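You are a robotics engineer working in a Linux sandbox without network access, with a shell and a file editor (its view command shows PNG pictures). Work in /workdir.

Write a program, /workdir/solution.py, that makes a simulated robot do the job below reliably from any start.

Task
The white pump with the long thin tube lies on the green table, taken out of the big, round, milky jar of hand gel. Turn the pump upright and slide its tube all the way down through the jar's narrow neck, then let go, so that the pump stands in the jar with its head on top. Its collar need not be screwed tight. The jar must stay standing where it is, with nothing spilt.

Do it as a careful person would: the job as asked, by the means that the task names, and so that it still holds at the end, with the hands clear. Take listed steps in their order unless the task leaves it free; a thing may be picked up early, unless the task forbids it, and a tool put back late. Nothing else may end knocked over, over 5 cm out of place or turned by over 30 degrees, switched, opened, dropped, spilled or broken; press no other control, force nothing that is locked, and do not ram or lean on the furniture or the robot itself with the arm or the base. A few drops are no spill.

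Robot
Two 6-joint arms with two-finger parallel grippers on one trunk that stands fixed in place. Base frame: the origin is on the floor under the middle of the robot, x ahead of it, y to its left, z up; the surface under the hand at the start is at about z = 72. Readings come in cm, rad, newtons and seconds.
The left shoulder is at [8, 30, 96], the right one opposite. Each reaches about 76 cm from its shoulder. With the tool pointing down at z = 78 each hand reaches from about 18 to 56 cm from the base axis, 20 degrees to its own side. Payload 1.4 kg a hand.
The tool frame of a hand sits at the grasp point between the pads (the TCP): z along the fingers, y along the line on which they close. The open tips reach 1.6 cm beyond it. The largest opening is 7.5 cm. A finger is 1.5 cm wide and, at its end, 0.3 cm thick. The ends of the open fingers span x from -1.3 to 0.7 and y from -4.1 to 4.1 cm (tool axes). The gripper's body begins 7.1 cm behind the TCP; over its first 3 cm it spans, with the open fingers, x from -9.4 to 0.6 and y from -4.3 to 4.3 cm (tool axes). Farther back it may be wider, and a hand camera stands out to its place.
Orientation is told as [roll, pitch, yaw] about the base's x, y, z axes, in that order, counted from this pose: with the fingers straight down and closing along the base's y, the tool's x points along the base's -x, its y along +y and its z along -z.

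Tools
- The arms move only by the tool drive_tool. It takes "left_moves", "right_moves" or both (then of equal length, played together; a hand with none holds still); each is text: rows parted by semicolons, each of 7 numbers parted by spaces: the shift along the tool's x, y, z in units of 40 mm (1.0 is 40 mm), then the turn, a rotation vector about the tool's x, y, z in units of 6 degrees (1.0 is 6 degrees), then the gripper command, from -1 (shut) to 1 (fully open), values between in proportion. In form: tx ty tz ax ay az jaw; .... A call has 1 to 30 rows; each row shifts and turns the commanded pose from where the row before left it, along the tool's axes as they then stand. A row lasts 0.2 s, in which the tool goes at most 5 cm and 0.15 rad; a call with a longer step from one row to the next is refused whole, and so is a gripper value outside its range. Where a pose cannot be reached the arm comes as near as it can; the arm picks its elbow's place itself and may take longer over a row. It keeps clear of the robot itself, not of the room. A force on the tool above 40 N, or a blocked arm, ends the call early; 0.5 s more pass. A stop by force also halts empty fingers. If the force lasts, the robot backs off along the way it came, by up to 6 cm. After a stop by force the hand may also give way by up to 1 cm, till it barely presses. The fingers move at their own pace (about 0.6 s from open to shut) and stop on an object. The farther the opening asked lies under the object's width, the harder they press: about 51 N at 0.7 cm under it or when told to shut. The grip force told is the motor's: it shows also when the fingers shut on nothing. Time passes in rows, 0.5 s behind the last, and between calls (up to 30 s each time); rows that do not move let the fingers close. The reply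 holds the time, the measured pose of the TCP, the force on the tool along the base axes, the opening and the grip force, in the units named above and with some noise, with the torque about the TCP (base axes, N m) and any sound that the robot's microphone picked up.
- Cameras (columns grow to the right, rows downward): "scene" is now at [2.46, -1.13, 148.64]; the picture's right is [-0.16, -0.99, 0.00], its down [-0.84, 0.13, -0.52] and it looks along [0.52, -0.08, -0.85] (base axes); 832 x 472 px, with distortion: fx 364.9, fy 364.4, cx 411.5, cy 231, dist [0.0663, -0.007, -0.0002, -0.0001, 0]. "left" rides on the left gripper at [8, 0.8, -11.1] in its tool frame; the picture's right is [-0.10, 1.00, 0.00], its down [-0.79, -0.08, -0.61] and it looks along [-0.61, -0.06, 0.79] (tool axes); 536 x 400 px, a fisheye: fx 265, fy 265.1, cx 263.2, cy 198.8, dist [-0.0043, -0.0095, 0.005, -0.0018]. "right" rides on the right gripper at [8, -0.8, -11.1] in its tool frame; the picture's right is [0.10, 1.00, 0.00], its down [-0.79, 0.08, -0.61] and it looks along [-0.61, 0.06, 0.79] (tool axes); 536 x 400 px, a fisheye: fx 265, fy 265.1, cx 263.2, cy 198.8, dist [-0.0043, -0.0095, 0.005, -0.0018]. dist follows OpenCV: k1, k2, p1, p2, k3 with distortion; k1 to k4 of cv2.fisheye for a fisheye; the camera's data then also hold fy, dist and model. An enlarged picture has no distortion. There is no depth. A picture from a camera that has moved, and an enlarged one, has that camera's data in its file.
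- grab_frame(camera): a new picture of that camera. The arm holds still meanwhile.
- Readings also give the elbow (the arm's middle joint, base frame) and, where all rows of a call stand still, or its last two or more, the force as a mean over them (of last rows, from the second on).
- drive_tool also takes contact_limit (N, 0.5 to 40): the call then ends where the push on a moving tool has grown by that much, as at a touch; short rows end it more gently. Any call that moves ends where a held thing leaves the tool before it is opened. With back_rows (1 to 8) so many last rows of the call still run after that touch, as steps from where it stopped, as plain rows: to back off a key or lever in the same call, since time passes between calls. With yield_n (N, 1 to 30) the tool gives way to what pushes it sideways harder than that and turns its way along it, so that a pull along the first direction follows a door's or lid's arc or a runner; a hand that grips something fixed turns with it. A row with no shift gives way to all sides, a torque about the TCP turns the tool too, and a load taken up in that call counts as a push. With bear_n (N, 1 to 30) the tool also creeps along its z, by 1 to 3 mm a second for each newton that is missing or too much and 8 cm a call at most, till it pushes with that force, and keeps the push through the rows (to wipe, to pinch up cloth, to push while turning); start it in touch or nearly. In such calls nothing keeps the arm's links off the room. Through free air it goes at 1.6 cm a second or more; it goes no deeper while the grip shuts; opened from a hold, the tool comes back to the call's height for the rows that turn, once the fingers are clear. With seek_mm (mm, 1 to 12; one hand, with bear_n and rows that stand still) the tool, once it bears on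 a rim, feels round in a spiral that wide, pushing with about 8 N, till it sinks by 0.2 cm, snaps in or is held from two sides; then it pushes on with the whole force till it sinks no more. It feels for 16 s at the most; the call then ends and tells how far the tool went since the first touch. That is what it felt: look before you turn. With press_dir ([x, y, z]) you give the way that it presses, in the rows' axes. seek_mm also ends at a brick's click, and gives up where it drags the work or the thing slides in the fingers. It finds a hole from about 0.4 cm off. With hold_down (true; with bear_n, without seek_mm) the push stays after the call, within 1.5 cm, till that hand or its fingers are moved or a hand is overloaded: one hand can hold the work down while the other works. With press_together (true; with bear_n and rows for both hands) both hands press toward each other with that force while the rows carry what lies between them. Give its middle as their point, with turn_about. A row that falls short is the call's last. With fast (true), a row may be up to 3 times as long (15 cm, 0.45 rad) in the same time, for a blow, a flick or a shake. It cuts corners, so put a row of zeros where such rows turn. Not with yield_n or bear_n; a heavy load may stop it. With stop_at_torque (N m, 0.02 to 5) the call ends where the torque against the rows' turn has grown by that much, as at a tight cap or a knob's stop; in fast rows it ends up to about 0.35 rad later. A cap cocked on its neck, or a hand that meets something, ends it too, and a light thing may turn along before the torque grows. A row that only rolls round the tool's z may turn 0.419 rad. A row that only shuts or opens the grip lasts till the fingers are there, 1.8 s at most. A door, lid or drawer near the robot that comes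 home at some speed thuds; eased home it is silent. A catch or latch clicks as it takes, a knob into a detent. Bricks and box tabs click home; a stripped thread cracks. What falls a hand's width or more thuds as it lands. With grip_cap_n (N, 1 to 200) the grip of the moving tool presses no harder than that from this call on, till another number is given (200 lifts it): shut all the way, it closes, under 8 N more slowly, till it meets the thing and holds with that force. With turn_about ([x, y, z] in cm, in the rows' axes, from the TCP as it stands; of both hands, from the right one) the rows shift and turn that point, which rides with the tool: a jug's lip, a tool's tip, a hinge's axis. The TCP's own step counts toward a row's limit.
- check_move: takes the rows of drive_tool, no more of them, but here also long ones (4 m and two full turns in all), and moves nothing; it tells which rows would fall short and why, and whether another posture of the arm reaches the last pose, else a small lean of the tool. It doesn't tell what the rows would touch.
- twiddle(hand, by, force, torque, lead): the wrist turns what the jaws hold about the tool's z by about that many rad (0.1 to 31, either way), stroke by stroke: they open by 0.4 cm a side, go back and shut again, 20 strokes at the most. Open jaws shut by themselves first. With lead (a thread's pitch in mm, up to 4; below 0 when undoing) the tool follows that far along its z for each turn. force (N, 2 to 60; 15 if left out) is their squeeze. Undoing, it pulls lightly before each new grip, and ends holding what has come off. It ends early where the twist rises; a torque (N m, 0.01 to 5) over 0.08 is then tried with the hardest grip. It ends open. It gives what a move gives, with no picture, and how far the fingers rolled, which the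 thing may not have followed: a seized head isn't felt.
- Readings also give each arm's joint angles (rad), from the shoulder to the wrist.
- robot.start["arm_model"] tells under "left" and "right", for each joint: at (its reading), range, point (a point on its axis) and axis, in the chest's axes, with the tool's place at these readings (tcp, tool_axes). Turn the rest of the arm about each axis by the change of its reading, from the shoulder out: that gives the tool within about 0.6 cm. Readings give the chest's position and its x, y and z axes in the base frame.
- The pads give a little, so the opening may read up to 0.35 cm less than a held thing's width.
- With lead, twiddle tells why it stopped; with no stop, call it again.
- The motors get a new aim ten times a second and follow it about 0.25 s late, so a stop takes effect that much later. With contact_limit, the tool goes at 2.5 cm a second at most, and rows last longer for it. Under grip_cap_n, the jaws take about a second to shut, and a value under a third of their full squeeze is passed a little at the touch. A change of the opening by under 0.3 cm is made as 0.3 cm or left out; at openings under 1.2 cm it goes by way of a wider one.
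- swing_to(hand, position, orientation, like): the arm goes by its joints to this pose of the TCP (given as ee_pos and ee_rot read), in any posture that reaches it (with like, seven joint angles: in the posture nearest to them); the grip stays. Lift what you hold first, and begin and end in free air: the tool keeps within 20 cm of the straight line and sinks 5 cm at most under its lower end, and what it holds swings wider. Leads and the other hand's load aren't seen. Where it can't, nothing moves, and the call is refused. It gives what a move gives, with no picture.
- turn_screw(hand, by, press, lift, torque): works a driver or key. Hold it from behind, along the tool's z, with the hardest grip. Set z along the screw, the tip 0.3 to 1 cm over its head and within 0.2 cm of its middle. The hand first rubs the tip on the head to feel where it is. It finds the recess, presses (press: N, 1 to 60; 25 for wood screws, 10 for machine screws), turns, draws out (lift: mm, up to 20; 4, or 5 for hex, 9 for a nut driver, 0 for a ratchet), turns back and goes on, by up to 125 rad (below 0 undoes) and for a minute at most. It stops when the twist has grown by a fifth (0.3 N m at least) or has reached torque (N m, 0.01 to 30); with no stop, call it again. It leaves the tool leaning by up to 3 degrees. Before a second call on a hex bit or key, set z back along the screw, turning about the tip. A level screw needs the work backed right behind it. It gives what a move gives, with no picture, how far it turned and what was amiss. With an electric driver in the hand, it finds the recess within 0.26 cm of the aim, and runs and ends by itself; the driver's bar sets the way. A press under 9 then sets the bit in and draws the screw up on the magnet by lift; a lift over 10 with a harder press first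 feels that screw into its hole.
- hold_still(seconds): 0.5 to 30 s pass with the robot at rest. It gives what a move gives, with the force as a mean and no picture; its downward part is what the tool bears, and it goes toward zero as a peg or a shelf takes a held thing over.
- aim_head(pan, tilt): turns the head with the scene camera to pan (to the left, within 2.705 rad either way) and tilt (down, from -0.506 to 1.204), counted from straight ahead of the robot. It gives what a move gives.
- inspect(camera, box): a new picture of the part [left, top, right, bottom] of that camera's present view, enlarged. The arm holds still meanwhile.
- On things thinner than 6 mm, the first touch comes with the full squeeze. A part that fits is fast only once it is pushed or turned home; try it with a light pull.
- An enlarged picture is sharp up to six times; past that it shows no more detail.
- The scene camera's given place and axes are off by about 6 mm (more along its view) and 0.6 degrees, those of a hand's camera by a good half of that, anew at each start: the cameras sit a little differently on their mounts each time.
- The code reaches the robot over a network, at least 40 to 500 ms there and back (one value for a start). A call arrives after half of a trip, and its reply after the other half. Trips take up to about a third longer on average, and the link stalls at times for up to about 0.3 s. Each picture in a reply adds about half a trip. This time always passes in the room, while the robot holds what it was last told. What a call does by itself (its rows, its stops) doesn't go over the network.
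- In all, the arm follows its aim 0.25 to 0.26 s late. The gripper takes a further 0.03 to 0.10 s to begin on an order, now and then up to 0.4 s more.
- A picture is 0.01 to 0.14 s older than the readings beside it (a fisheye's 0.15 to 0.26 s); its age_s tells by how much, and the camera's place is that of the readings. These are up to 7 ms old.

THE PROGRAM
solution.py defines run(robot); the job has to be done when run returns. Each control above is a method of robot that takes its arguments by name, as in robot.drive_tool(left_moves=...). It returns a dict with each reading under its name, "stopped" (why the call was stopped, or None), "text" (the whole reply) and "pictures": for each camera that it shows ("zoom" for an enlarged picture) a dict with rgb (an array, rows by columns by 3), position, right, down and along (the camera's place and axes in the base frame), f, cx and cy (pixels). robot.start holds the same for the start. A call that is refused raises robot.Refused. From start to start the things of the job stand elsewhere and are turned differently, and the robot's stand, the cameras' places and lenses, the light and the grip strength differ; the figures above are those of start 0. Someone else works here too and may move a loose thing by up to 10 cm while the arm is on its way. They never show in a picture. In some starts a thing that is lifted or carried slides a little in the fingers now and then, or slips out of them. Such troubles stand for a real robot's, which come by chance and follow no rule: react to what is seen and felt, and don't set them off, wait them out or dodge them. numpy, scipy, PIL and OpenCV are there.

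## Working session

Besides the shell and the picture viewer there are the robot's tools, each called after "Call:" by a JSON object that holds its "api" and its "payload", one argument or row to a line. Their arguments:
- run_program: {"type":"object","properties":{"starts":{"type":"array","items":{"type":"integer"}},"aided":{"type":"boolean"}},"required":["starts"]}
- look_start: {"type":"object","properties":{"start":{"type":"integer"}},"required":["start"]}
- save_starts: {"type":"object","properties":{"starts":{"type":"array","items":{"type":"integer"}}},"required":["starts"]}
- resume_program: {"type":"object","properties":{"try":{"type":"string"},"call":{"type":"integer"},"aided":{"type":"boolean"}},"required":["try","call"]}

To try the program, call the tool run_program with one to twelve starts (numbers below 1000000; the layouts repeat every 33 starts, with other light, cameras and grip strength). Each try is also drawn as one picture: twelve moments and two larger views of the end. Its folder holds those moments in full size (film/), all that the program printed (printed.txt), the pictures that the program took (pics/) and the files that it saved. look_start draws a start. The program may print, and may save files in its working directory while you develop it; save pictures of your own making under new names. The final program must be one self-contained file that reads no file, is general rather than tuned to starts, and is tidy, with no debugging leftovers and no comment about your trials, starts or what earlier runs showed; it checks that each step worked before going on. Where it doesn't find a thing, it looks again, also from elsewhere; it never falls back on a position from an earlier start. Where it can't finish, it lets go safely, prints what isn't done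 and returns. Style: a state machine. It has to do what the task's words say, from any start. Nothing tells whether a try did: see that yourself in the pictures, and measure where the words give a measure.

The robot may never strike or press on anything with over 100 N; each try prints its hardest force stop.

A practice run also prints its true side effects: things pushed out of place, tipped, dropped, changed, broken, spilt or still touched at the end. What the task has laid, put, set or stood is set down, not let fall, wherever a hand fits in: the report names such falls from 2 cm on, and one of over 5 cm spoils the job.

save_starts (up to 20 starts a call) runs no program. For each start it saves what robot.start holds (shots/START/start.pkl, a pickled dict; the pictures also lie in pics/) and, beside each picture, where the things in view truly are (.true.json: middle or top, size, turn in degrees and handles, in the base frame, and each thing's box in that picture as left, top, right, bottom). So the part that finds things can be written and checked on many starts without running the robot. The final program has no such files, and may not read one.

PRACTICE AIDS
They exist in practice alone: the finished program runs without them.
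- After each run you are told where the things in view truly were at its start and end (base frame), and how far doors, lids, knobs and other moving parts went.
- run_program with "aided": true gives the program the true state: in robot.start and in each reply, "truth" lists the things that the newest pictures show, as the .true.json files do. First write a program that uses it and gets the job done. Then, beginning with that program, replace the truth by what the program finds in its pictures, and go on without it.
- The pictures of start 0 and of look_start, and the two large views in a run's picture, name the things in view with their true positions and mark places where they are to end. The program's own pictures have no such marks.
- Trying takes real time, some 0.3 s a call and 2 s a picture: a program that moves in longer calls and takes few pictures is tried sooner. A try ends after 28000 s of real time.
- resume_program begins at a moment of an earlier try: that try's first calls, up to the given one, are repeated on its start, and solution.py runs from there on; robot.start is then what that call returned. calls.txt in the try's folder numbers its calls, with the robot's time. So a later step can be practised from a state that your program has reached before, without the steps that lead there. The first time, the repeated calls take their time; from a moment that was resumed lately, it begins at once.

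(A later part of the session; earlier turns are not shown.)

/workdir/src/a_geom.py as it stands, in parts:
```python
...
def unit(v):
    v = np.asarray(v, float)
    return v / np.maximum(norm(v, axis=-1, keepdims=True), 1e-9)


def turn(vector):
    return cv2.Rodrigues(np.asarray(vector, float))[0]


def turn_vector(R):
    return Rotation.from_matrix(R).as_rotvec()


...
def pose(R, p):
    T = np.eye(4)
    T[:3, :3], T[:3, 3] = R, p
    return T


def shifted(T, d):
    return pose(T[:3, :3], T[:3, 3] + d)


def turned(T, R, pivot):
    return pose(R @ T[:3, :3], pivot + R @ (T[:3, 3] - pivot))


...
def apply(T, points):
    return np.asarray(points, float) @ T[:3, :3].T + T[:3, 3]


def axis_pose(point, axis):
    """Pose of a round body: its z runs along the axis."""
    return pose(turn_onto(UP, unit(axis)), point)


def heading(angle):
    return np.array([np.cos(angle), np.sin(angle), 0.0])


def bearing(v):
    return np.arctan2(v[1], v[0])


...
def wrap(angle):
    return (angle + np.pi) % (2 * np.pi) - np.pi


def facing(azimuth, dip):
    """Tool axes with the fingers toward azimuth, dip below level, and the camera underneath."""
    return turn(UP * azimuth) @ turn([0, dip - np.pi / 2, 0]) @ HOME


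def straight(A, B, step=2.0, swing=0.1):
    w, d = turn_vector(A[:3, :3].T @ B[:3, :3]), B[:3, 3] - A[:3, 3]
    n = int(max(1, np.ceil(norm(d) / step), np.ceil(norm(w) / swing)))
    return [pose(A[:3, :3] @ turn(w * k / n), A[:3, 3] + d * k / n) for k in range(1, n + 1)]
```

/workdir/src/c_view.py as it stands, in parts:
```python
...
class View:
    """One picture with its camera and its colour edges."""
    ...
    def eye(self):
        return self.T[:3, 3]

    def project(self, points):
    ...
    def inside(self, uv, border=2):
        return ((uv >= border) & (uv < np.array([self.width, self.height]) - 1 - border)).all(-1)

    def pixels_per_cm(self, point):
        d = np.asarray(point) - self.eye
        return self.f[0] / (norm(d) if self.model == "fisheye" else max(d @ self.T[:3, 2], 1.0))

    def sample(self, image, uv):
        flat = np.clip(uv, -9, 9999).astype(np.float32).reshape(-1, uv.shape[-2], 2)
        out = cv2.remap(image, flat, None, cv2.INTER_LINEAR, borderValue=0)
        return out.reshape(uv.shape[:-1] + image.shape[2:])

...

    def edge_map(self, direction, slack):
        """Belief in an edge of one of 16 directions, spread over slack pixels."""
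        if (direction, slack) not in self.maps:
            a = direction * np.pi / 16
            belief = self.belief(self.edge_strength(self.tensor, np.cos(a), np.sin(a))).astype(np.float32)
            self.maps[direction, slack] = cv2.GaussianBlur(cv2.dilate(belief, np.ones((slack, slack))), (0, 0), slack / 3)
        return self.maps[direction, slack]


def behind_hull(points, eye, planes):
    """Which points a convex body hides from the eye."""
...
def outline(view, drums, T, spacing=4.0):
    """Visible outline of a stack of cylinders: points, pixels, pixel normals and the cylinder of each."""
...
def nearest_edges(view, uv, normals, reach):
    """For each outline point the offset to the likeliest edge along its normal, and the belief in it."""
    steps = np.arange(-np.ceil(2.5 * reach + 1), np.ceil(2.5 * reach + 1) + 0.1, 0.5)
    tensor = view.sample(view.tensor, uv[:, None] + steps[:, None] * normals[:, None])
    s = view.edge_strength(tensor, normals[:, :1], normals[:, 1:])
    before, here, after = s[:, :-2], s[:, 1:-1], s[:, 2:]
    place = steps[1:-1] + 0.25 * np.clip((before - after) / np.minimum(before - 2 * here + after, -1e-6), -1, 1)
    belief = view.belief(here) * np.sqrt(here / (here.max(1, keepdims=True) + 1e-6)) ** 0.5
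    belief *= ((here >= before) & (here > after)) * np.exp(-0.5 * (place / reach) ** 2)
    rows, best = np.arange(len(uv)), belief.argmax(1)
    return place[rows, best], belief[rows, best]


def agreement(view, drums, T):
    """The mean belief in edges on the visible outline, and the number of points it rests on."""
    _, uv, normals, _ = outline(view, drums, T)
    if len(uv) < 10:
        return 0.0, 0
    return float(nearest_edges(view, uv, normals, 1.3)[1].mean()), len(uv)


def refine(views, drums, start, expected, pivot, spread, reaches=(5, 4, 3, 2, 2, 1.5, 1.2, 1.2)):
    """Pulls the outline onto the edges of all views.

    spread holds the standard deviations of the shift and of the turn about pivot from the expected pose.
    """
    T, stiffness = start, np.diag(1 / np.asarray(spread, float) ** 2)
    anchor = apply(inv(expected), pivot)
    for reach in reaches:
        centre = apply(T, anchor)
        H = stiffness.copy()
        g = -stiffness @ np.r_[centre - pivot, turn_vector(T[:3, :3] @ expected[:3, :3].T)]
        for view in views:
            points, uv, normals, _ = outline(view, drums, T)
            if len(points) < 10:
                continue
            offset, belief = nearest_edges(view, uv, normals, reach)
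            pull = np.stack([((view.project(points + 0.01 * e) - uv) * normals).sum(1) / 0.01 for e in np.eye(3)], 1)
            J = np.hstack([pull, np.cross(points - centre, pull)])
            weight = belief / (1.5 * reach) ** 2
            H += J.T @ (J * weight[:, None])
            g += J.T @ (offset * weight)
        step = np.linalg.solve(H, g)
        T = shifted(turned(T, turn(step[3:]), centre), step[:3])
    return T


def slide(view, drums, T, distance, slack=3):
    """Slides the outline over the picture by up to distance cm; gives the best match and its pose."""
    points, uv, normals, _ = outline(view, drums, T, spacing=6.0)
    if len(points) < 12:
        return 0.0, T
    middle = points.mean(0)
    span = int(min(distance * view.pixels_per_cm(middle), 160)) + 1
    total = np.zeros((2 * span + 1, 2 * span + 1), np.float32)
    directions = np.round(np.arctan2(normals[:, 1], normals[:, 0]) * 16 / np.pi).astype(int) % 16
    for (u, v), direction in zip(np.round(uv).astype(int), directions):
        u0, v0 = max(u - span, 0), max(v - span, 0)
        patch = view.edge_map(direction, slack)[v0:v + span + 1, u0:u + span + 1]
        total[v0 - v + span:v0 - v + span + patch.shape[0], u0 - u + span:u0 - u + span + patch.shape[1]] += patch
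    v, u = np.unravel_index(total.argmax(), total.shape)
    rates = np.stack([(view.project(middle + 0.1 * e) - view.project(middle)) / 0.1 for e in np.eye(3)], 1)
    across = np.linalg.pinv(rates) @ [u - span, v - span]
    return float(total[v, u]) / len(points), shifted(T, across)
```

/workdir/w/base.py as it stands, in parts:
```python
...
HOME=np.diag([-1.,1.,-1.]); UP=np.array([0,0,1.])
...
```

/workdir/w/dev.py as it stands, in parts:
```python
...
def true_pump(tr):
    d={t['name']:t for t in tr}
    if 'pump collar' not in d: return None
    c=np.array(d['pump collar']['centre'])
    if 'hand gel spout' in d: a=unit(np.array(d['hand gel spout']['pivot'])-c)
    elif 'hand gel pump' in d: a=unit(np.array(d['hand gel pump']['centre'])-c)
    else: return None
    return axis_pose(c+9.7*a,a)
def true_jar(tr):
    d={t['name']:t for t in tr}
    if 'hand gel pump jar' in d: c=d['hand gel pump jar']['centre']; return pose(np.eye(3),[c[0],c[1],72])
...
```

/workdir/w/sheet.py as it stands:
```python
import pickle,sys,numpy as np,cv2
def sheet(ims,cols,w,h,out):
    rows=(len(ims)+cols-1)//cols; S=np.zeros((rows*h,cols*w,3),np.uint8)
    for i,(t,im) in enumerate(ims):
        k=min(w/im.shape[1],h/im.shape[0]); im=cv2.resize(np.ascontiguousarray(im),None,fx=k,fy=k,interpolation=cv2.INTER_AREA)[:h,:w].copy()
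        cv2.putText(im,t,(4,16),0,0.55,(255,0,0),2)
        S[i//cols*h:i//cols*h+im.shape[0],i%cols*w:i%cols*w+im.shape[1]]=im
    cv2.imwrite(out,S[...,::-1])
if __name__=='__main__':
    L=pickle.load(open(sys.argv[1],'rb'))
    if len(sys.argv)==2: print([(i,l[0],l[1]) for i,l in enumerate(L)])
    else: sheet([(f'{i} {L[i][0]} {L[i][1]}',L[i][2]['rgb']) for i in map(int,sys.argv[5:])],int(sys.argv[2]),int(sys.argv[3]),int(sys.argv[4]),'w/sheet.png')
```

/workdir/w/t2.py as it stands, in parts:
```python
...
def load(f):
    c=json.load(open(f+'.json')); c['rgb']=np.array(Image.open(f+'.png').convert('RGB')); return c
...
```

```bash
cd /workdir; cat > src/b_arm.py <<'E'

# ---------------------------------------------------------------- shapes of the things and of the arms

# Cylinders (radius, from, to) along the pump's axis, counted from the collar's top toward the head.
TUBE_TIP, COLLAR_RIM = -19.0, -1.6
PUMP = [(0.245, TUBE_TIP, -0.3), (2.34, COLLAR_RIM, 0.0), (0.49, 0.0, 3.6), (1.62, 3.6, 4.73)]
PUMP_BALLS = np.array([[0, 0, -0.8, 2.6], [0, 0, 4, 2.0]] + [[0, 0, z, 0.8] for z in np.linspace(TUBE_TIP, -4, 7)])
COLLAR_GRIP = -0.95

# The gel in the jar, counted from the jar's foot; the clear shoulder and neck above it hardly show.
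GEL = [(6.22, 0.3, 15.1)]
JAR_RADIUS, NECK_TOP, SEATED = 6.4, 19.7, 20.2

UPPER_ARM, FOREARM, ELBOW_OFFSET = 26.4, np.hypot(24.5, 6.0), np.arctan2(6.0, 24.5)
WRIST_LINK, WRIST_TO_TOOL = 7.4, np.array([4.4, 0.0, 16.63])
JOINT_LOW = np.array([-2.5, -1.535, ELBOW_OFFSET, -1.535, -1.535, -2.059])
JOINT_HIGH = np.array([2.5, 2.059, 3.054, 1.535, 1.535, 2.059])
OPEN_GAP = 7.5


def arm_base(side):
    return np.array([6.0, 30.0 * side, 96.0])


def joints_for(side, T):
    """Base yaw, shoulder, elbow, wrist pitch, wrist yaw and roll for a tool pose; None out of reach."""
    x, z = T[:3, 0], T[:3, 2]
    wrist = apply(T, -WRIST_TO_TOOL) - arm_base(side)
    yaw = bearing(wrist)
    out, left = heading(yaw), heading(yaw + np.pi / 2)
    pitch = np.arctan2(-z[2], z @ out)
    r, h = wrist @ out - 2 - WRIST_LINK * np.cos(pitch), wrist[2] + WRIST_LINK * np.sin(pitch)
    d = np.hypot(r, h)
    if not 5 < d < UPPER_ARM + FOREARM:
        return None
    shoulder = np.arctan2(r, h) - np.arccos((UPPER_ARM ** 2 + d * d - FOREARM ** 2) / (2 * UPPER_ARM * d))
    elbow = np.arccos((d * d - UPPER_ARM ** 2 - FOREARM ** 2) / (2 * UPPER_ARM * FOREARM)) + ELBOW_OFFSET
    under = -np.sin(pitch) * out - np.cos(pitch) * UP
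    return np.array([yaw, shoulder, elbow, pitch - shoulder - elbow + np.pi / 2,
                     np.arcsin(np.clip(z @ left, -1, 1)), np.arctan2(-under @ T[:3, 1], under @ x)])


def skeleton(side, q):
    """The tool pose and the places of shoulder, elbow, wrist pitch joint and wrist."""
    out = heading(q[0])

    def dipped(angle):
        return np.cos(angle) * out - np.sin(angle) * UP

    pitch = q[1] + q[2] + q[3] - np.pi / 2
    chain = np.cumsum([arm_base(side) + 2 * out, UPPER_ARM * dipped(q[1] - np.pi / 2),
                       FOREARM * dipped(q[1] + q[2] - np.pi / 2 - ELBOW_OFFSET), WRIST_LINK * dipped(pitch)], 0)
    R = facing(q[0], pitch) @ turn([-q[4], 0, 0]) @ turn([0, 0, q[5]])
    return pose(R, chain[3] + R @ WRIST_TO_TOOL), chain


def slack(side, *poses):
    """How far the joints stay from their ends at all these poses; negative out of reach."""
    least = np.inf
    for T in poses:
        q = joints_for(side, T)
        if q is None:
            return -1.0
        least = min(least, (q - JOINT_LOW).min(), (JOINT_HIGH - q).min())
    return least


def joint_path(side, A, B, step=3.0, swing=0.12):
    """Tool poses on the way from A to B when all joints turn evenly."""
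    qa, qb = joints_for(side, A), joints_for(side, B)
    if qa is None or qb is None:
        return straight(A, B, step, swing)
    poses = [skeleton(side, qa + (qb - qa) * k)[0] for k in np.linspace(0, 1, 9)]
    need = max(max(norm(a[:3, 3] - b[:3, 3]) / step, norm(turn_vector(a[:3, :3].T @ b[:3, :3])) / swing)
               for a, b in zip(poses, poses[1:]))
    return [skeleton(side, qa + (qb - qa) * k)[0] for k in np.linspace(0, 1, int(8 * need) + 2)[1:]]


def placed(T, balls):
    return np.c_[apply(T, balls[:, :3]), balls[:, 3]]


def finger_balls(gap):
    return np.array([[x, s * (gap / 2 + y), z, r] for s in (-1, 1) for x, y, z, r in
                     ((-0.3, 0.2, 0.7, 1.0), (-0.9, 0.5, -2.2, 1.8), (-1.5, 0.6, -5.8, 2.3), (-5.5, 0.6, -6.2, 2.3))])


def arm_balls(side, T, gap=OPEN_GAP):
    """Balls (x, y, z, radius) that cover fingers, hand, camera, wrist and forearm, in that order."""
    hand = np.array([[-1.8, 2.4, -9, 2.7], [-1.8, -2.4, -9, 2.7], [-7, 2.4, -9, 2.9], [-7, -2.4, -9, 2.9],
                     [-4.4, 0, -13, 3.6], [-4.4, 0, -17, 4.0], [8.4, 0.8 * side, -11.8, 2.1], [3.5, 0, -12.5, 1.6]])
    balls = placed(T, np.vstack([finger_balls(gap), hand]))
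    q = joints_for(side, T)
    if q is None:
        return balls
    _, elbow, pitch_joint, wrist = skeleton(side, q)[1]
    links = [(wrist + pitch_joint) / 2] + [pitch_joint + k * (elbow - pitch_joint) for k in np.linspace(0, 1, 6)]
    return np.vstack([balls, np.c_[links, np.full(len(links), 4.5)]])


def hand_hulls(T, gap):
    """Plane equations of the convex parts of a hand, to tell what they hide."""
    parts = [[(x, y, z) for x in (-9.4, 1.0) for y in (-5.0, 5.0) for z in (-7.1, -10.5)],
             [(x, y, z) for x in (-7.8, -1.0) for y in (-3.4, 3.4) for z in (-10.5, -22.0)]]
    for s in (-1, 1):
        inner = s * (gap / 2 + 0.03)
        parts.append([(x, inner + s * y, 1.7) for x in (-0.9, 0.7) for y in (0, 0.4)]
                     + [(x, inner + s * y, -7.1) for x in (-8.0, 0.8) for y in (0, 2.2)])
    return [ConvexHull(apply(T, part)).equations for part in parts]


def ball_distance(a, b):
    return (norm(a[:, None, :3] - b[None, :, :3], axis=2) - a[:, None, 3] - b[None, :, 3]).min()

E
python3 - <<'E'
import re
s=open('/workdir/src/c_view.py').read()
i=s.index('def slide(')
s=s[:i]+'''def match_map(view, drums, T, distance):
    """How well the outline matches when slid over the picture, with the pixel shift per cm of travel."""
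    points, uv, normals, _ = outline(view, drums, T, spacing=7.0)
    middle = points.mean(0) if len(points) else T[:3, 3]
    scale = view.pixels_per_cm(middle)
    span, loose = int(min(distance * scale, 150)) + 1, int(np.clip(0.12 * scale, 1, 3)) * 2 + 1
    total = np.zeros((2 * span + 1, 2 * span + 1), np.float32)
    directions = np.round(np.arctan2(normals[:, 1], normals[:, 0]) * 16 / np.pi).astype(int) % 16
    for (u, v), direction in zip(np.round(uv).astype(int), directions):
        u0, v0 = max(u - span, 0), max(v - span, 0)
        patch = view.edge_map(direction, loose)[v0:v + span + 1, u0:u + span + 1]
        total[v0 - v + span:v0 - v + span + patch.shape[0], u0 - u + span:u0 - u + span + patch.shape[1]] += patch
    rates = (view.project(middle + 0.1 * np.eye(3)) - view.project(middle)).T / 0.1
    return total, len(points), rates


def best_shift(views, drums, T, distance):
    """The shift of the body, up to about distance, that matches all views best: (match, pose)."""
    maps = [match_map(view, drums, T, distance) for view in views]
    total, _, rates = max(maps, key=lambda m: m[1])
    span = len(total) // 2
    peaks = np.flatnonzero(total == cv2.dilate(total, np.ones((5, 5))))
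    rows, columns = np.unravel_index(peaks[np.argsort(-total.ravel()[peaks])[:12]], total.shape)
    shifts = np.c_[columns - span, rows - span] @ np.linalg.pinv(rates).T
    if len(views) > 1:
        ray = unit(np.cross(rates[0], rates[1]))
        shifts = (shifts[:, None] + np.arange(-distance, distance, 0.07)[:, None] * ray).reshape(-1, 3)
    score = sum(ndimage.map_coordinates(m, (shifts @ r.T + len(m) // 2).T[::-1], order=1) for m, _, r in maps)
    score = score / (sum(m[1] for m in maps) + 10) - 0.03 * (norm(shifts, axis=1) / distance) ** 2
    return float(score.max()), shifted(T, shifts[score.argmax()])


def locate(views, drums, expected, pivot, spread, distance, lean, lean_step=3.0):
    """Searches within distance cm and lean degrees of the expected pose; gives the pose and its agreement."""
    steps = np.arange(-int(lean / lean_step), int(lean / lean_step) + 1) * lean_step
    middle = apply(expected, [0, 0, (drums[0][1] + drums[-1][2]) / 2])
    ray = unit(middle - views[0].eye)
    near = len(views) == 1 and norm(middle - views[0].eye) < 20 * distance
    trials = []
    for a, b in ((a, b) for a in steps for b in steps if np.hypot(a, b) <= lean + 0.5):
        T = turned(expected, turn(expected[:3, :2] @ rad([a, b])), middle)
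        for depth in (-0.5, 0, 0.5) if near else (0,):
            score, found = best_shift(views, drums, shifted(T, depth * distance * ray), distance)
            trials.append((score - 0.02 * (a * a + b * b) / (lean * lean + 1), found))
    trials.sort(key=lambda trial: -trial[0])
    fits = [refine(views, drums, T, expected, pivot, spread) for T in [T for _, T in trials[:5]] + [expected]]
    scores = [agreement(views, drums, T) for T in fits]
    return fits[int(np.argmax(scores))], max(scores)

'''
s=s.replace('''def agreement(view, drums, T):
    """The mean belief in edges on the visible outline, and the number of points it rests on."""
    _, uv, normals, _ = outline(view, drums, T)
    if len(uv) < 10:
        return 0.0, 0
    return float(nearest_edges(view, uv, normals, 1.3)[1].mean()), len(uv)
''','''def agreement(views, drums, T):
    """The mean belief in edges on the visible outline, from 0 to 1."""
    beliefs = [np.zeros(10)]
    for view in views:
        _, uv, normals, _ = outline(view, drums, T)
        if len(uv):
            beliefs.append(nearest_edges(view, uv, normals, 1.3)[1])
    return float(np.concatenate(beliefs).mean())
''').replace('reaches=(5, 4, 3, 2, 2, 1.5, 1.2, 1.2)','reaches=(3, 3, 2, 2, 1.5, 1.5, 1.2, 1.2)').replace('np.sqrt(here / (here.max(1, keepdims=True) + 1e-6)) ** 0.5','(here / (here.max(1, keepdims=True) + 1e-6)) ** 0.25')
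s=s.replace('def edge_map(self, direction, slack)','def edge_map(self, direction, width)').replace('(direction, slack)','(direction, width)').replace('[direction, slack]','[direction, width]').replace('np.ones((slack, slack))), (0, 0), slack / 3)','np.ones((width, width))), (0, 0), width / 3)').replace('spread over slack pixels','spread over width pixels')
open('/workdir/src/c_view.py','w').write(s)
E
sed -i 's/c+9.7\*a/c+9.3*a/' w/dev.py
cat >> w/dev.py <<'E'
def rpose(r,h): return pose(Rotation.from_euler('xyz',r[h+'_ee_rot']).as_matrix()@HOME, r[h+'_ee_pos'])
def hulls_of(r): return [p for h in ('left','right') for p in hand_hulls(rpose(r,h),r[h+'_finger_gap'])]
E
cat > w/t3.py <<'E'
exec(open('/workdir/w/dev.py').read())
L=pickle.load(open('runs/005_start0/log.pkl','rb'))
r=L[40][4]; T=rpose(r,'right'); q=joints_for(-1,T); print(q,r['right_joint angles'],np.abs(skeleton(-1,q)[0]-T).max())
print(arm_balls(-1,T)[-7:], 'spray top near 33,-16,99')
ims=[]
for i in (1,8,17,13,21,38):
    v=View(L[i][2]); r=L[i][4]; im=v.rgb.astype(np.uint8).copy()
    g=np.mgrid[0:v.width:6,0:v.height:6].reshape(2,-1).T
    xy=(g-v.centre)/v.f
    if v.model=='fisheye':
        t=norm(xy,axis=1,keepdims=True)+1e-9; d=np.c_[xy/t*np.sin(t),np.cos(t)]
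    else: d=np.c_[xy,np.ones(len(xy))]
    P=apply(v.T,d*200); hid=np.zeros(len(P),bool)
    for pl in hulls_of(r): hid|=behind_hull(P,v.eye,pl)
    for u,w in g[hid]: cv2.circle(im,(int(u),int(w)),1,(255,255,0),-1)
    ims.append((str(i),im))
sheet(ims,3,536,400,'w/sheet.png')
E
python3 w/t3.py
```

```text
[ 0.31  0.47  2.07 -0.58  0.75 -0.39] [0.311, 0.469, 0.0, 2.068, -0.585, 0.817, -0.389] 1.4210854715202004e-14
[[ 40.5  -18.95 101.43   4.5 ]
 [ 37.23 -20.   102.81   4.5 ]
 [ 33.63 -21.15 106.16   4.5 ]
 [ 30.04 -22.3  109.51   4.5 ]
 [ 26.45 -23.45 112.86   4.5 ]
 [ 22.85 -24.6  116.21   4.5 ]
 [ 19.26 -25.75 119.55   4.5 ]] spray top near 33,-16,99
```

View /workdir/w/sheet.png

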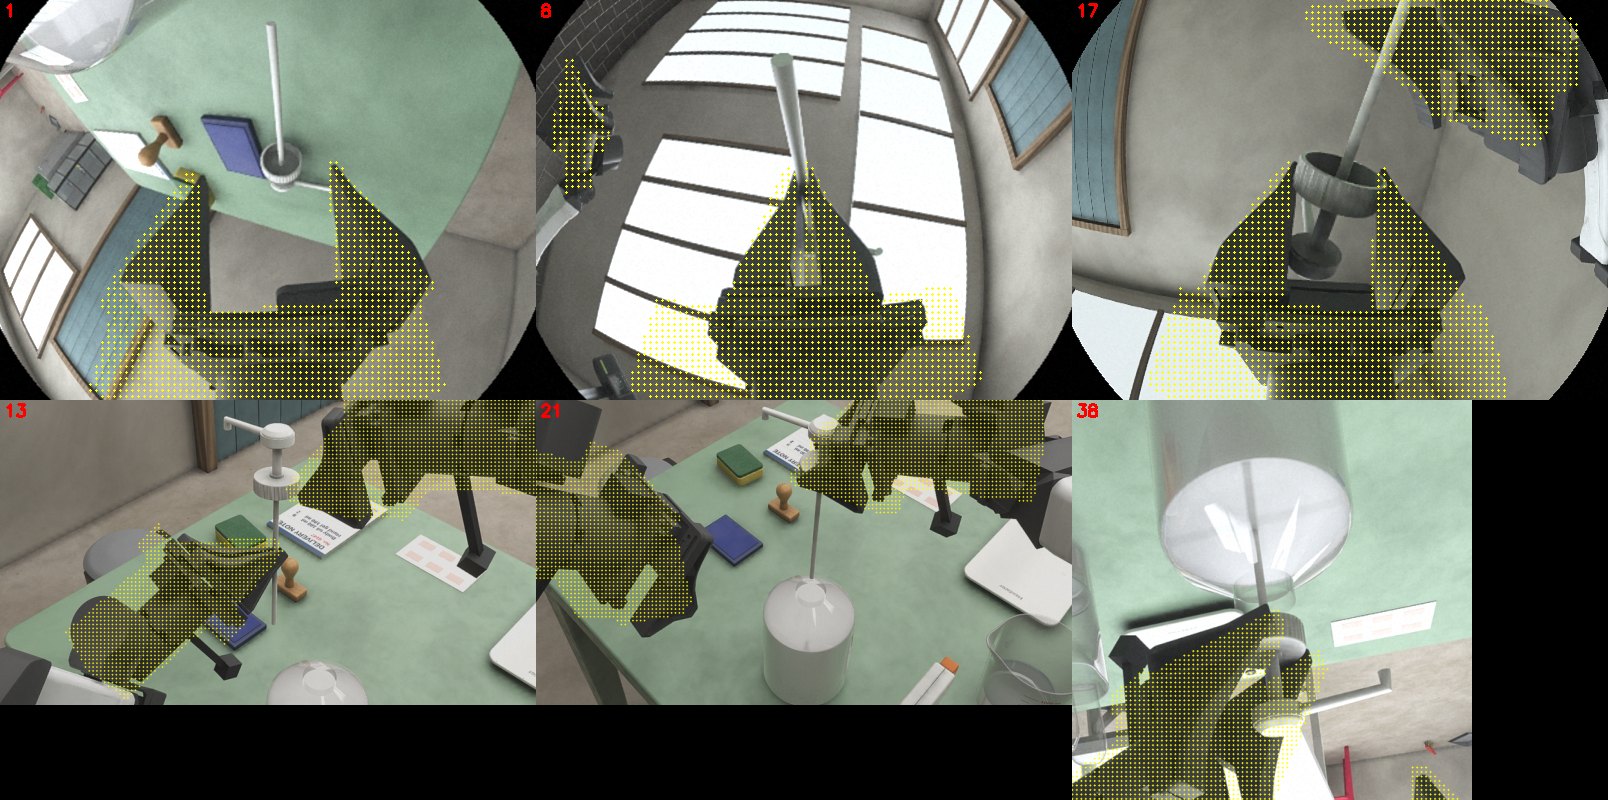

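```bash
cd /workdir; cat > src/d_survey.py <<'E'

# ---------------------------------------------------------------- finding things on the table

AREA_LOW, AREA_HIGH = np.array([20.0, -60.0]), np.array([104.0, 56.0])
TALLEST = 29.0


def plane_grid(cell, z):
    x, y = (np.arange(low, high, cell) for low, high in zip(AREA_LOW, AREA_HIGH))
    return np.stack(np.broadcast_arrays(x[:, None], y[None], z), -1)


def table_colour(view):
    """How much each pixel has the green of the table top, from 0 to 1."""
    uv = view.project(plane_grid(2.0, TABLE_Z))
    green, light = (view.sample(image, uv)[view.inside(uv)] for image in (view.green, view.light))
    if len(green) < 50:
        return np.zeros_like(view.green)
    top = green > 0.7 * np.percentile(green, 85)
    level = max(np.median(green[top]), 0.02)
    lit = view.light > 0.45 * np.median(light[top])
    return (np.clip((view.green / level - 0.35) / 0.4, 0, 1) * lit).astype(np.float32)


def table_top(view, colour):
    """Which cells of the 1 cm grid lie on the table."""
    green = view.sample(colour, view.project(plane_grid(1.0, TABLE_Z))) > 0.5
    labels, count = ndimage.label(ndimage.binary_opening(green, iterations=2))
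    top = np.zeros(green.shape, np.uint8)
    if count:
        sizes = np.bincount(labels.ravel())[1:]
        cells = np.argwhere(np.isin(labels, 1 + np.flatnonzero(sizes > 0.15 * sizes.max())))
        cv2.fillConvexPoly(top, cv2.convexHull(cells[:, ::-1].astype(np.int32)), 1)
    return top > 0


def peaks_of(score, width, count):
    cells = np.argwhere((score == ndimage.maximum_filter(score, width)) & (score > 0))
    return cells[np.argsort(-score[tuple(cells.T)])[:count]]


def jar_candidates(view):
    """Likely poses of the jar, best first: pale columns of its size with table around them."""
    colour = table_colour(view)
    feet = plane_grid(1.0, TABLE_Z)
    ahead = unit((feet - view.eye) * [1, 1, 0])
    beside = np.cross(UP, ahead)

    def mean(image, spots):
        return np.mean([view.sample(image, view.project(feet + a * ahead + b * beside + h * UP)) for a, b, h in spots], 0)

    rim = [(np.cos(a), np.sin(a)) for a in np.arange(12) * np.pi / 6]
    inner = ([(4.8 * c, 4.8 * s, 15) for c, s in rim] + [(-4.5, 0, 1), (0, 0, 15)]
             + [(0, b, h) for b in (-4.5, 0, 4.5) for h in (2, 6, 10)])
    outer = ([(8 * c, 8 * s, 16 if c > 0 else 0) for c, s in rim] + [(0, b, h) for b in (-7.8, 7.8) for h in (4, 8, 12)])
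    bright = np.clip(view.light / np.median(view.light[colour >= min(0.5, colour.max())]), 0, 1)
    score = mean((1 - colour) * bright, inner) ** 3 * mean(colour, outer) * table_top(view, colour)
    found = [locate([view], GEL, pose(np.eye(3), foot), foot, (3, 3, 0.5, 0.008, 0.008, 0.001), 3.0, 0)
             for foot in feet[tuple(peaks_of(score, 7, 5).T)]]
    return [T for T, match in sorted(found, key=lambda f: -f[1]) if match > 0.25]


def lying_pose(collar, azimuth, head_down):
    """The pump on the table: on its collar, and on its head or else on the tip of its tube."""
    rise = rad(-10.0 if head_down else 6.5)
    return axis_pose([collar[0], collar[1], TABLE_Z + 2.35], np.cos(rise) * heading(azimuth) + np.sin(rise) * UP)


def pump_candidates(view):
    """Likely places of the lying pump, best first, as (collar, azimuth): pale thin lines that end in a blob."""
    cell, level = 0.25, TABLE_Z + 2.6
    colour = table_colour(view)
    grid = plane_grid(cell, level)
    uv = view.project(grid)
    near = cv2.resize(ndimage.binary_dilation(table_top(view, colour), iterations=4).astype(np.uint8), grid.shape[1::-1])
    pale = view.sample(np.log(view.rgb[..., 0] + view.rgb[..., 2] + 20), uv)
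    blob = cv2.blur(view.sample(1 - colour, uv) * np.clip(1 + 2 * (pale - np.median(pale[near > 0])), 0, 1), (13, 13)) * near
    size = int(np.hypot(*pale.shape))
    found = []
    for degrees in np.arange(0, 180, 1.5):
        M = cv2.getRotationMatrix2D((pale.shape[1] / 2, pale.shape[0] / 2), degrees, 1)
        M[:, 2] += (size - np.array(pale.shape[::-1])) / 2
        lines = cv2.blur(cv2.warpAffine(pale, M, (size, size)), (7, 1))
        ridge = lines - np.maximum(np.roll(lines, 3, 0), np.roll(lines, -3, 0))
        ridge = cv2.blur(np.clip(ridge, -0.03, 0.15), (56, 1))
        blobs = cv2.warpAffine(blob, M, (size, size))
        back = cv2.invertAffineTransform(M)
        for sign in (-1, 1):
            score = (np.roll(ridge, sign * 42, 1) - 0.5 * np.abs(np.roll(ridge, -sign * 50, 1))) * blobs
            for _ in range(3):
                _, best, _, (u, v) = cv2.minMaxLoc(score)
                score[max(v - 16, 0):v + 16, max(u - 24, 0):u + 24] = 0
                found.append((best, AREA_LOW + cell * (back @ [u, v, 1])[::-1], bearing(sign * back[::-1, 0])))
    kept = []
    for score, collar, azimuth in sorted(found, key=lambda f: -f[0]):
        if score > 0.015 and all(norm(collar - c) > 5 or abs(wrap(azimuth - a)) > 0.5 for c, a in kept):
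            kept.append((collar, azimuth))
    return kept[:4]


def covered(view, balls):
    mask = np.zeros((view.height, view.width), np.uint8)
    for ball in balls:
        if (ball[:3] - view.eye) @ view.T[:3, 2] > 5:
            cv2.circle(mask, view.project(ball[:3]).astype(int).tolist(), int(ball[3] * view.pixels_per_cm(ball[:3])), 1, -1)
    return mask


def clutter_heights(view, known_balls):
    """How high unknown things may stand on each 1 cm cell: as high as the table is hidden above it."""
    colour = table_colour(view)
    free = cv2.erode(np.maximum(colour, covered(view, known_balls)), np.ones((3, 3)))
    standing = ndimage.binary_erosion(table_top(view, colour), iterations=1, border_value=1)
    heights = np.zeros(standing.shape)
    for h in np.arange(1.0, TALLEST + 0.5):
        uv = view.project(plane_grid(1.0, TABLE_Z + h))
        standing &= (view.sample(free, uv) < 0.5) & view.inside(uv)
        heights[standing] = h
    return ndimage.grey_opening(heights, size=(2, 2))


class Room:
    """What the arms have to keep clear of: the table, the jar and the clutter."""

    def __init__(self, heights):
        levels = np.arange(60.0)
        tall = ndimage.maximum_filter(heights * (heights > 20), footprint=np.hypot(*np.mgrid[-4:5, -4:5]) <= 4.3)
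        solid = (levels < heights[..., None]) | ((levels < tall[..., None]) & (levels > 18))
        self.field = ndimage.distance_transform_edt(~solid) if solid.any() else np.full(solid.shape, 50.0)

    def from_clutter(self, balls):
        cells = balls[:, :3] - np.r_[AREA_LOW, TABLE_Z]
        beyond = norm(cells - np.clip(cells, 0, np.array(self.field.shape) - 1), axis=1)
        return (np.hypot(ndimage.map_coordinates(self.field, cells.T, order=1, mode="nearest"), beyond) - balls[:, 3]).min()

    @staticmethod
    def from_table(balls):
        return (balls[:, 2] - TABLE_Z - balls[:, 3]).min()

    @staticmethod
    def from_jar(balls, jar):
        r, h = norm(balls[:, :2] - jar[:2, 3], axis=1), balls[:, 2] - TABLE_Z
        body = np.hypot(np.maximum(r - JAR_RADIUS, 0), np.maximum(h - 16.5, 0))
        neck = np.hypot(np.maximum(r - 3.0, 0), np.maximum(h - NECK_TOP, 0))
        return (np.minimum(body, neck) - balls[:, 3]).min()

    def clearance(self, balls, jar):
        return min(self.from_clutter(balls), self.from_table(balls), self.from_jar(balls, jar))

E
cat > w/t4.py <<'E'
exec(open('/workdir/w/dev.py').read())
for s in range(int(sys.argv[1]),int(sys.argv[2])):
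    st=pickle.load(open(f'shots/{s}/start.pkl','rb')); tr=json.load(open(f'shots/{s}/pics/000_scene.true.json'))['things']
    v=View(st['pictures']['scene']); t=time.time()
    js=jar_candidates(v); t1=time.time(); ps=pump_candidates(v); t2=time.time()
    J=true_jar(tr); P=true_pump(tr)
    print(s,'jar',[(str((T-J)[:3,3]),round(agreement([v],GEL,T),2)) for T in js[:2]],'pump',None if P is None else [(str(c-apply(P,[0,0,-.8])[:2]),round(float(np.degrees(wrap(a-bearing(P[:3,2])))))) for c,a in ps[:2]],len(ps),'%.1f %.1f'%(t1-t,t2-t1))
E
python3 w/t4.py 0 40
```

```text
0 jar [('[-0.9  -0.78 -0.35]', 0.66), ('[36.4  -5.99  0.01]', 0.3)] pump [('[2.13 1.52]', 5), ('[ 32.84 -16.72]', 15)] 4 0.3 0.9
1 jar [('[-0.79  0.86 -0.26]', 0.62), ('[13.76  1.92 -0.02]', 0.3)] pump [('[2.42 2.99]', 5), ('[ 17.37 -24.29]', -164)] 4 0.3 0.8
2 jar [('[-0.61 -0.42  0.11]', 0.65), ('[27.34 -5.85  0.07]', 0.29)] pump [('[2.89 1.8 ]', 4), ('[  2.75 -58.05]', -35)] 4 0.3 0.9
3 jar [('[-0.61 -0.6   0.2 ]', 0.64)] pump [('[3.4  1.87]', 3), ('[  3.48 -75.24]', 149)] 4 0.2 0.7
4 jar [('[ 1.5  -0.25 -0.  ]', 0.66), ('[25.69  3.4  -0.  ]', 0.29)] pump [('[5.35 2.27]', 4), ('[ 36.13 -17.64]', 14)] 4 0.3 1.0
5 jar [('[ 0.64 -1.1  -0.08]', 0.63)] pump None 4 0.3 0.7
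6 jar [('[ 0.08  0.28 -0.13]', 0.71), ('[41.89 -6.14  0.14]', 0.27)] pump [('[-16.76 -11.54]', -175), ('[3.8  2.76]', 4)] 4 0.3 0.7
7 jar [('[ 0.37 -0.48 -0.1 ]', 0.61), ('[20.28  1.66 -0.01]', 0.26)] pump [('[4.33 1.61]', 2), ('[ 16.95 -27.57]', -167)] 4 0.2 0.7
8 jar [('[-0.3  -0.66 -0.12]', 0.68), ('[34.79 -0.43  0.03]', 0.29)] pump None 4 0.3 0.8
9 jar [('[-0.45  0.06 -0.16]', 0.66), ('[22.9  -6.64  0.09]', 0.26)] pump [('[3.13 2.37]', 3), ('[ 21.38 -21.65]', -166)] 4 0.2 0.7
10 jar [('[-0.5  -0.7   0.02]', 0.57), ('[-0.41 -0.72 -0.07]', 0.57)] pump [('[2.98 1.29]', 3), ('[ 19.33 -24.48]', -165)] 4 0.3 0.8
11 jar [('[ 1.31  0.13 -0.18]', 0.57), ('[ 1.21  0.16 -0.09]', 0.57)] pump [('[5.28 2.83]', 4), ('[  4.02 -55.11]', -35)] 4 0.3 0.8
12 jar [('[ 0.44 -0.13 -0.03]', 0.68), ('[33.6   1.09  0.03]', 0.27)] pump [('[5.03 2.14]', 2), ('[ 23.65 -22.16]', -163)] 4 0.3 0.8
13 jar [('[ 0.19 -0.5  -0.26]', 0.68), ('[31.88  5.4   0.06]', 0.29)] pump [('[3.41 1.29]', 3), ('[ 22.03 -21.94]', -163)] 4 0.3 0.9
14 jar [('[ 0.9   0.43 -0.17]', 0.66), ('[24.34  9.72  0.08]', 0.28)] pump [('[4.02 2.68]', 4), ('[ 32.37 -17.62]', -121)] 4 0.3 0.7
15 jar [('[ 0.29  0.2  -0.05]', 0.65), ('[19.76  4.09  0.08]', 0.29)] pump [('[4.11 2.79]', 4), ('[ 32.2  -17.27]', -117)] 4 0.3 0.9
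16 jar [('[ 1.17  0.12 -0.03]', 0.6)] pump [('[2.3  4.75]', 6), ('[ 1.71 31.39]', 103)] 4 0.3 0.8
17 jar [('[ 1.23  0.47 -0.21]', 0.67), ('[28.31  1.37  0.2 ]', 0.31)] pump [('[5.18 2.66]', 3), ('[ 36.06 -16.45]', 13)] 4 0.3 0.9
18 jar [('[14.19 -3.98 -0.19]', 0.29), ('[14.04 -3.93 -0.08]', 0.28)] pump [('[2.46 4.13]', 5), ('[32.38  1.27]', -166)] 4 0.3 0.9
19 jar [('[-0.71  0.   -0.3 ]', 0.63), ('[  6.66 -49.87  -0.12]', 0.39)] pump [('[2.56 2.11]', 4), ('[-14.52  -9.98]', -174)] 4 0.3 0.9
20 jar [('[ 1.07  0.57 -0.03]', 0.61)] pump [('[ 20.42 -24.52]', -163), ('[4.58 2.6 ]', 2)] 4 0.3 0.9
21 jar [('[ 0.65  0.6  -0.09]', 0.63)] pump [('[4.28 2.87]', 3), ('[  3.96 -75.82]', 150)] 4 0.3 0.9
22 jar [('[-0.74 -0.35 -0.23]', 0.7), ('[41.48 -4.79  0.1 ]', 0.27)] pump [('[2.72 1.6 ]', 3), ('[ 21.43 -22.44]', -160)] 4 0.3 0.9
23 jar [('[ 0.13 -0.35 -0.24]', 0.67), ('[43.44 -6.39 -0.07]', 0.29)] pump [('[3.96 1.76]', 4), ('[-19.55 -14.08]', -173)] 4 0.3 0.9
24 jar [('[-1.65 -0.44 -0.09]', 0.66), ('[21.48  0.18  0.03]', 0.27)] pump [('[2.09 1.44]', 3), ('[ 20.34 -22.2 ]', -164)] 4 0.3 0.7
25 jar [('[-0.33  0.84 -0.4 ]', 0.61), ('[29.28 -0.81  0.01]', 0.26)] pump [('[2.15 2.6 ]', 5), ('[ 20.6  -20.67]', -166)] 4 0.3 0.7
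26 jar [('[ 0.67  0.06 -0.01]', 0.61), ('[0.58 0.08 0.08]', 0.61)] pump [('[4.76 2.78]', 2), ('[  0.27 -43.41]', 13)] 4 0.4 1.0
27 jar [('[ 0.15 -0.21 -0.06]', 0.62)] pump [('[3.54 1.99]', 3), ('[  5.17 -75.69]', 150)] 4 0.4 1.0
28 jar [('[ 0.38 -0.12 -0.11]', 0.56), ('[15.17 18.39  0.01]', 0.29)] pump [('[1.31 1.61]', 5), ('[23.33 27.95]', 6)] 4 0.4 0.9
29 jar [('[-0.19  0.14 -0.2 ]', 0.67)] pump None 4 0.3 0.9
30 jar [('[18.34  8.75  0.13]', 0.27), ('[18.61  8.47  0.03]', 0.26)] pump [('[4.44 1.53]', 1), ('[ 31.63 -17.62]', -120)] 4 0.4 1.1
31 jar [('[ 0.29  0.23 -0.25]', 0.68), ('[24.5  -7.89  0.21]', 0.31)] pump [('[3.65 2.43]', 4), ('[ 22.64 -21.06]', -164)] 4 0.3 1.0
32 jar [('[ 0.45  1.72 -0.08]', 0.64), ('[16.39  3.74  0.04]', 0.25)] pump [('[4.24 4.07]', 4), ('[ 17.99 -24.61]', -164)] 4 0.4 1.1
33 jar [('[ 0.24 -0.25  0.17]', 0.64)] pump [('[4.06 2.74]', 5), ('[ 32.13 -17.37]', -121)] 4 0.4 1.1
34 jar [('[-1.32  0.43 -0.18]', 0.63), ('[12.86  1.3   0.26]', 0.32)] pump [('[1.95 2.54]', 4), ('[ -0.06 -72.41]', -73)] 4 0.4 0.9
35 jar [('[-0.    0.61 -0.15]', 0.67), ('[28.22 -6.42 -0.09]', 0.27)] pump [('[3.74 2.44]', 1), ('[ 22.67 -20.98]', -162)] 4 0.3 0.8
36 jar [('[ 0.57 -0.07  0.06]', 0.67)] pump [('[5.1 2.3]', 2), ('[ 23.99 -21.78]', -162)] 4 0.2 0.9
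37 jar [('[-1.27 -0.23 -0.26]', 0.61), ('[19.98  3.63 -0.06]', 0.28)] pump [('[1.97 1.21]', 2), ('[ 12.17 -29.5 ]', -166)] 4 0.2 0.8
38 jar [('[-0.68  0.26 -0.38]', 0.6), ('[29.6   0.89  0.01]', 0.32)] pump None 4 0.4 0.8
39 jar [('[ 1.3   0.57 -0.18]', 0.67), ('[45.1  -6.71 -0.05]', 0.29)] pump [('[5.1  3.25]', 5), ('[-15.48 -11.04]', -174)] 4 0.4 1.0
```

```bash
cd /workdir; python3 - <<'E'
s=open('/workdir/src/d_survey.py').read()
i=s.index('def jar_candidates'); j=s.index('def lying_pose')
s=s[:i]+'''def find_jar(view):
    """The pose of the round column on the table that looks most like the jar, and its agreement."""
    colour = table_colour(view)
    feet = plane_grid(1.0, TABLE_Z)
    ahead = unit((feet - view.eye) * [1, 1, 0])
    beside = np.cross(UP, ahead)
    radius, low, high = GEL[0]
    maps = np.array([view.edge_map(direction, 3) for direction in range(16)])
    marks = [(side * beside, h, UP) for side in (-1, 1) for h in np.linspace(low + 1, high - 1, 7)]
    for a in np.arange(24) * np.pi / 12:
        outward, along = np.cos(a) * ahead + np.sin(a) * beside, np.cos(a) * beside - np.sin(a) * ahead
        marks += [(outward, h, along) for h in ((low, high) if np.cos(a) < -0.1 else (high,))]
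    score = np.zeros(feet.shape[:2])
    for outward, h, along in marks:
        point = feet + radius * outward + h * UP
        uv = view.project(point)
        run = view.project(point + 0.1 * along) - uv
        direction = np.round(np.arctan2(-run[..., 0], run[..., 1]) * 16 / np.pi).astype(int) % 16
        u, v = np.clip(np.round(uv), 0, [view.width - 1, view.height - 1]).astype(int).transpose(2, 0, 1)
        score += maps[direction, v, u] * view.inside(uv)
    pale = 1 - view.sample(cv2.blur(colour, (15, 15)), view.project(feet + high * UP))
    score *= pale * table_top(view, colour)
    found = [locate([view], GEL, pose(np.eye(3), foot), foot, (3, 3, 0.5, 0.008, 0.008, 0.001), 2.0, 0)
             for foot in feet[tuple(peaks_of(score, 5, 8).T)]]
    return max(found, key=lambda f: f[1], default=(None, 0.0))


'''+s[j:]
s=s.replace("(56, 1))","(62, 1))").replace("(np.roll(ridge, sign * 42, 1) - 0.5 * np.abs(np.roll(ridge, -sign * 50, 1))) * blobs","np.roll(ridge, sign * 40, 1) * blobs")
open('/workdir/src/d_survey.py','w').write(s)
E
cat > w/t4.py <<'E'
exec(open('/workdir/w/dev.py').read())
R=[]
for s in range(int(sys.argv[1]),int(sys.argv[2])):
    st=pickle.load(open(f'shots/{s}/start.pkl','rb')); tr=json.load(open(f'shots/{s}/pics/000_scene.true.json'))['things']
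    v=View(st['pictures']['scene']); t=time.time()
    T,m=find_jar(v); t1=time.time(); ps=pump_candidates(v); t2=time.time()
    J=true_jar(tr); P=true_pump(tr)
    e=norm((T-J)[:3,3]); R.append((e,m))
    if e>2.2 or m<0.5: print(s,'JAR',e,m)
    if P is not None:
        d=[(c-apply(P,[0,0,-.8])[:2]-(T-J)[:2,3],np.degrees(wrap(a-bearing(P[:3,2])))) for c,a in ps]
        k=int(np.argmin([norm(x[0]) for x in d])); print(s,k,d[k][0],round(d[k][1]),end=' | ')
print(np.array(R).max(0),np.array(R).min(0))
ims=[]
for s in (22,21,16,28):
    st=pickle.load(open(f'shots/{s}/start.pkl','rb')); v=View(st['pictures']['scene'])
    T,m=find_jar(v)
    balls=[arm_balls(k,rpose(st,h)) for k,h in ((1,'left'),(-1,'right'))]
    for k,h in ((1,'left'),(-1,'right')):
        ch=skeleton(k,joints_for(k,rpose(st,h)))[1]; balls.append(np.c_[np.linspace(ch[0]-8*UP,ch[1],8),np.full(8,6.)])
    balls=np.vstack(balls)+[0,0,0,1.5]
    balls=np.vstack([balls,placed(T,np.array([[0,0,h,7.5] for h in (1,5,10,15)]))])
    H=clutter_heights(v,balls)
    im=cv2.applyColorMap((H*8.5).astype(np.uint8),cv2.COLORMAP_TURBO)[...,::-1].copy(); im[~table_top(v,table_colour(v))]//=3
    for t in json.load(open(f'shots/{s}/pics/000_scene.true.json'))['things']:
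        if t['name'] in('spray bottle','spray bottle trigger','measuring jug','hand gel pump jar'):
            c=(np.array(t['centre'][:2])-AREA_LOW).round().astype(int); cv2.circle(im,(int(c[1]),int(c[0])),0,(255,255,255),-1)
    ims.append((str(s),cv2.resize(im[::-1,::-1],None,fx=4,fy=4,interpolation=0)))
sheet(ims,2,464,336,'w/sheet.png')
E
python3 w/t4.py 0 40
```

```text
0 0 [1.64 1.12] 3 | 1 0 [1.7  0.75] 4 | 2 0 [1.8  0.83] 3 | 3 0 [3.15 1.62] 2 | 4 0 [2.18 1.07] 2 | 6 1 [3.53 2.34] 4 | 7 0 [2.09 0.86] 2 | 9 0 [3.38 2.17] 3 | 10 0 [2.78 1.25] 3 | 11 0 [3.68 2.03] 2 | 12 0 [3.74 1.77] 2 | 13 0 [2.89 1.87] 3 | 14 0 [1.84 1.07] 4 | 15 0 [3.06 1.86] 3 | 16 0 [1.14 4.63] 6 | 17 0 [3.52 1.59] 1 | 18 0 [0.76 2.39] 5 | 19 1 [2.88 1.83] 4 | 20 1 [2.89 1.64] 2 | 21 0 [2.32 1.11] 3 | 22 0 [3.04 1.7 ] 3 | 23 0 [3.37 1.55] 2 | 24 0 [3.53 1.74] 3 | 25 0 [2.26 1.33] 3 | 26 0 [3.76 2.11] 1 | 27 0 [1.94 1.24] 3 | 28 0 [0.98 1.72] 5 | 30 0 [3.07 0.59] 1 | 31 0 [3.37 2.19] 4 | 32 0 [2.11 1.  ] 2 | 33 0 [3.22 2.56] 5 | 34 0 [3.11 1.96] 4 | 35 0 [2.89 1.33] 1 | 36 0 [3.65 1.63] 0 | 37 0 [2.83 1.17] 2 | 39 0 [2.97 1.79] 3 | [1.78 0.71] [0.25 0.56]
```

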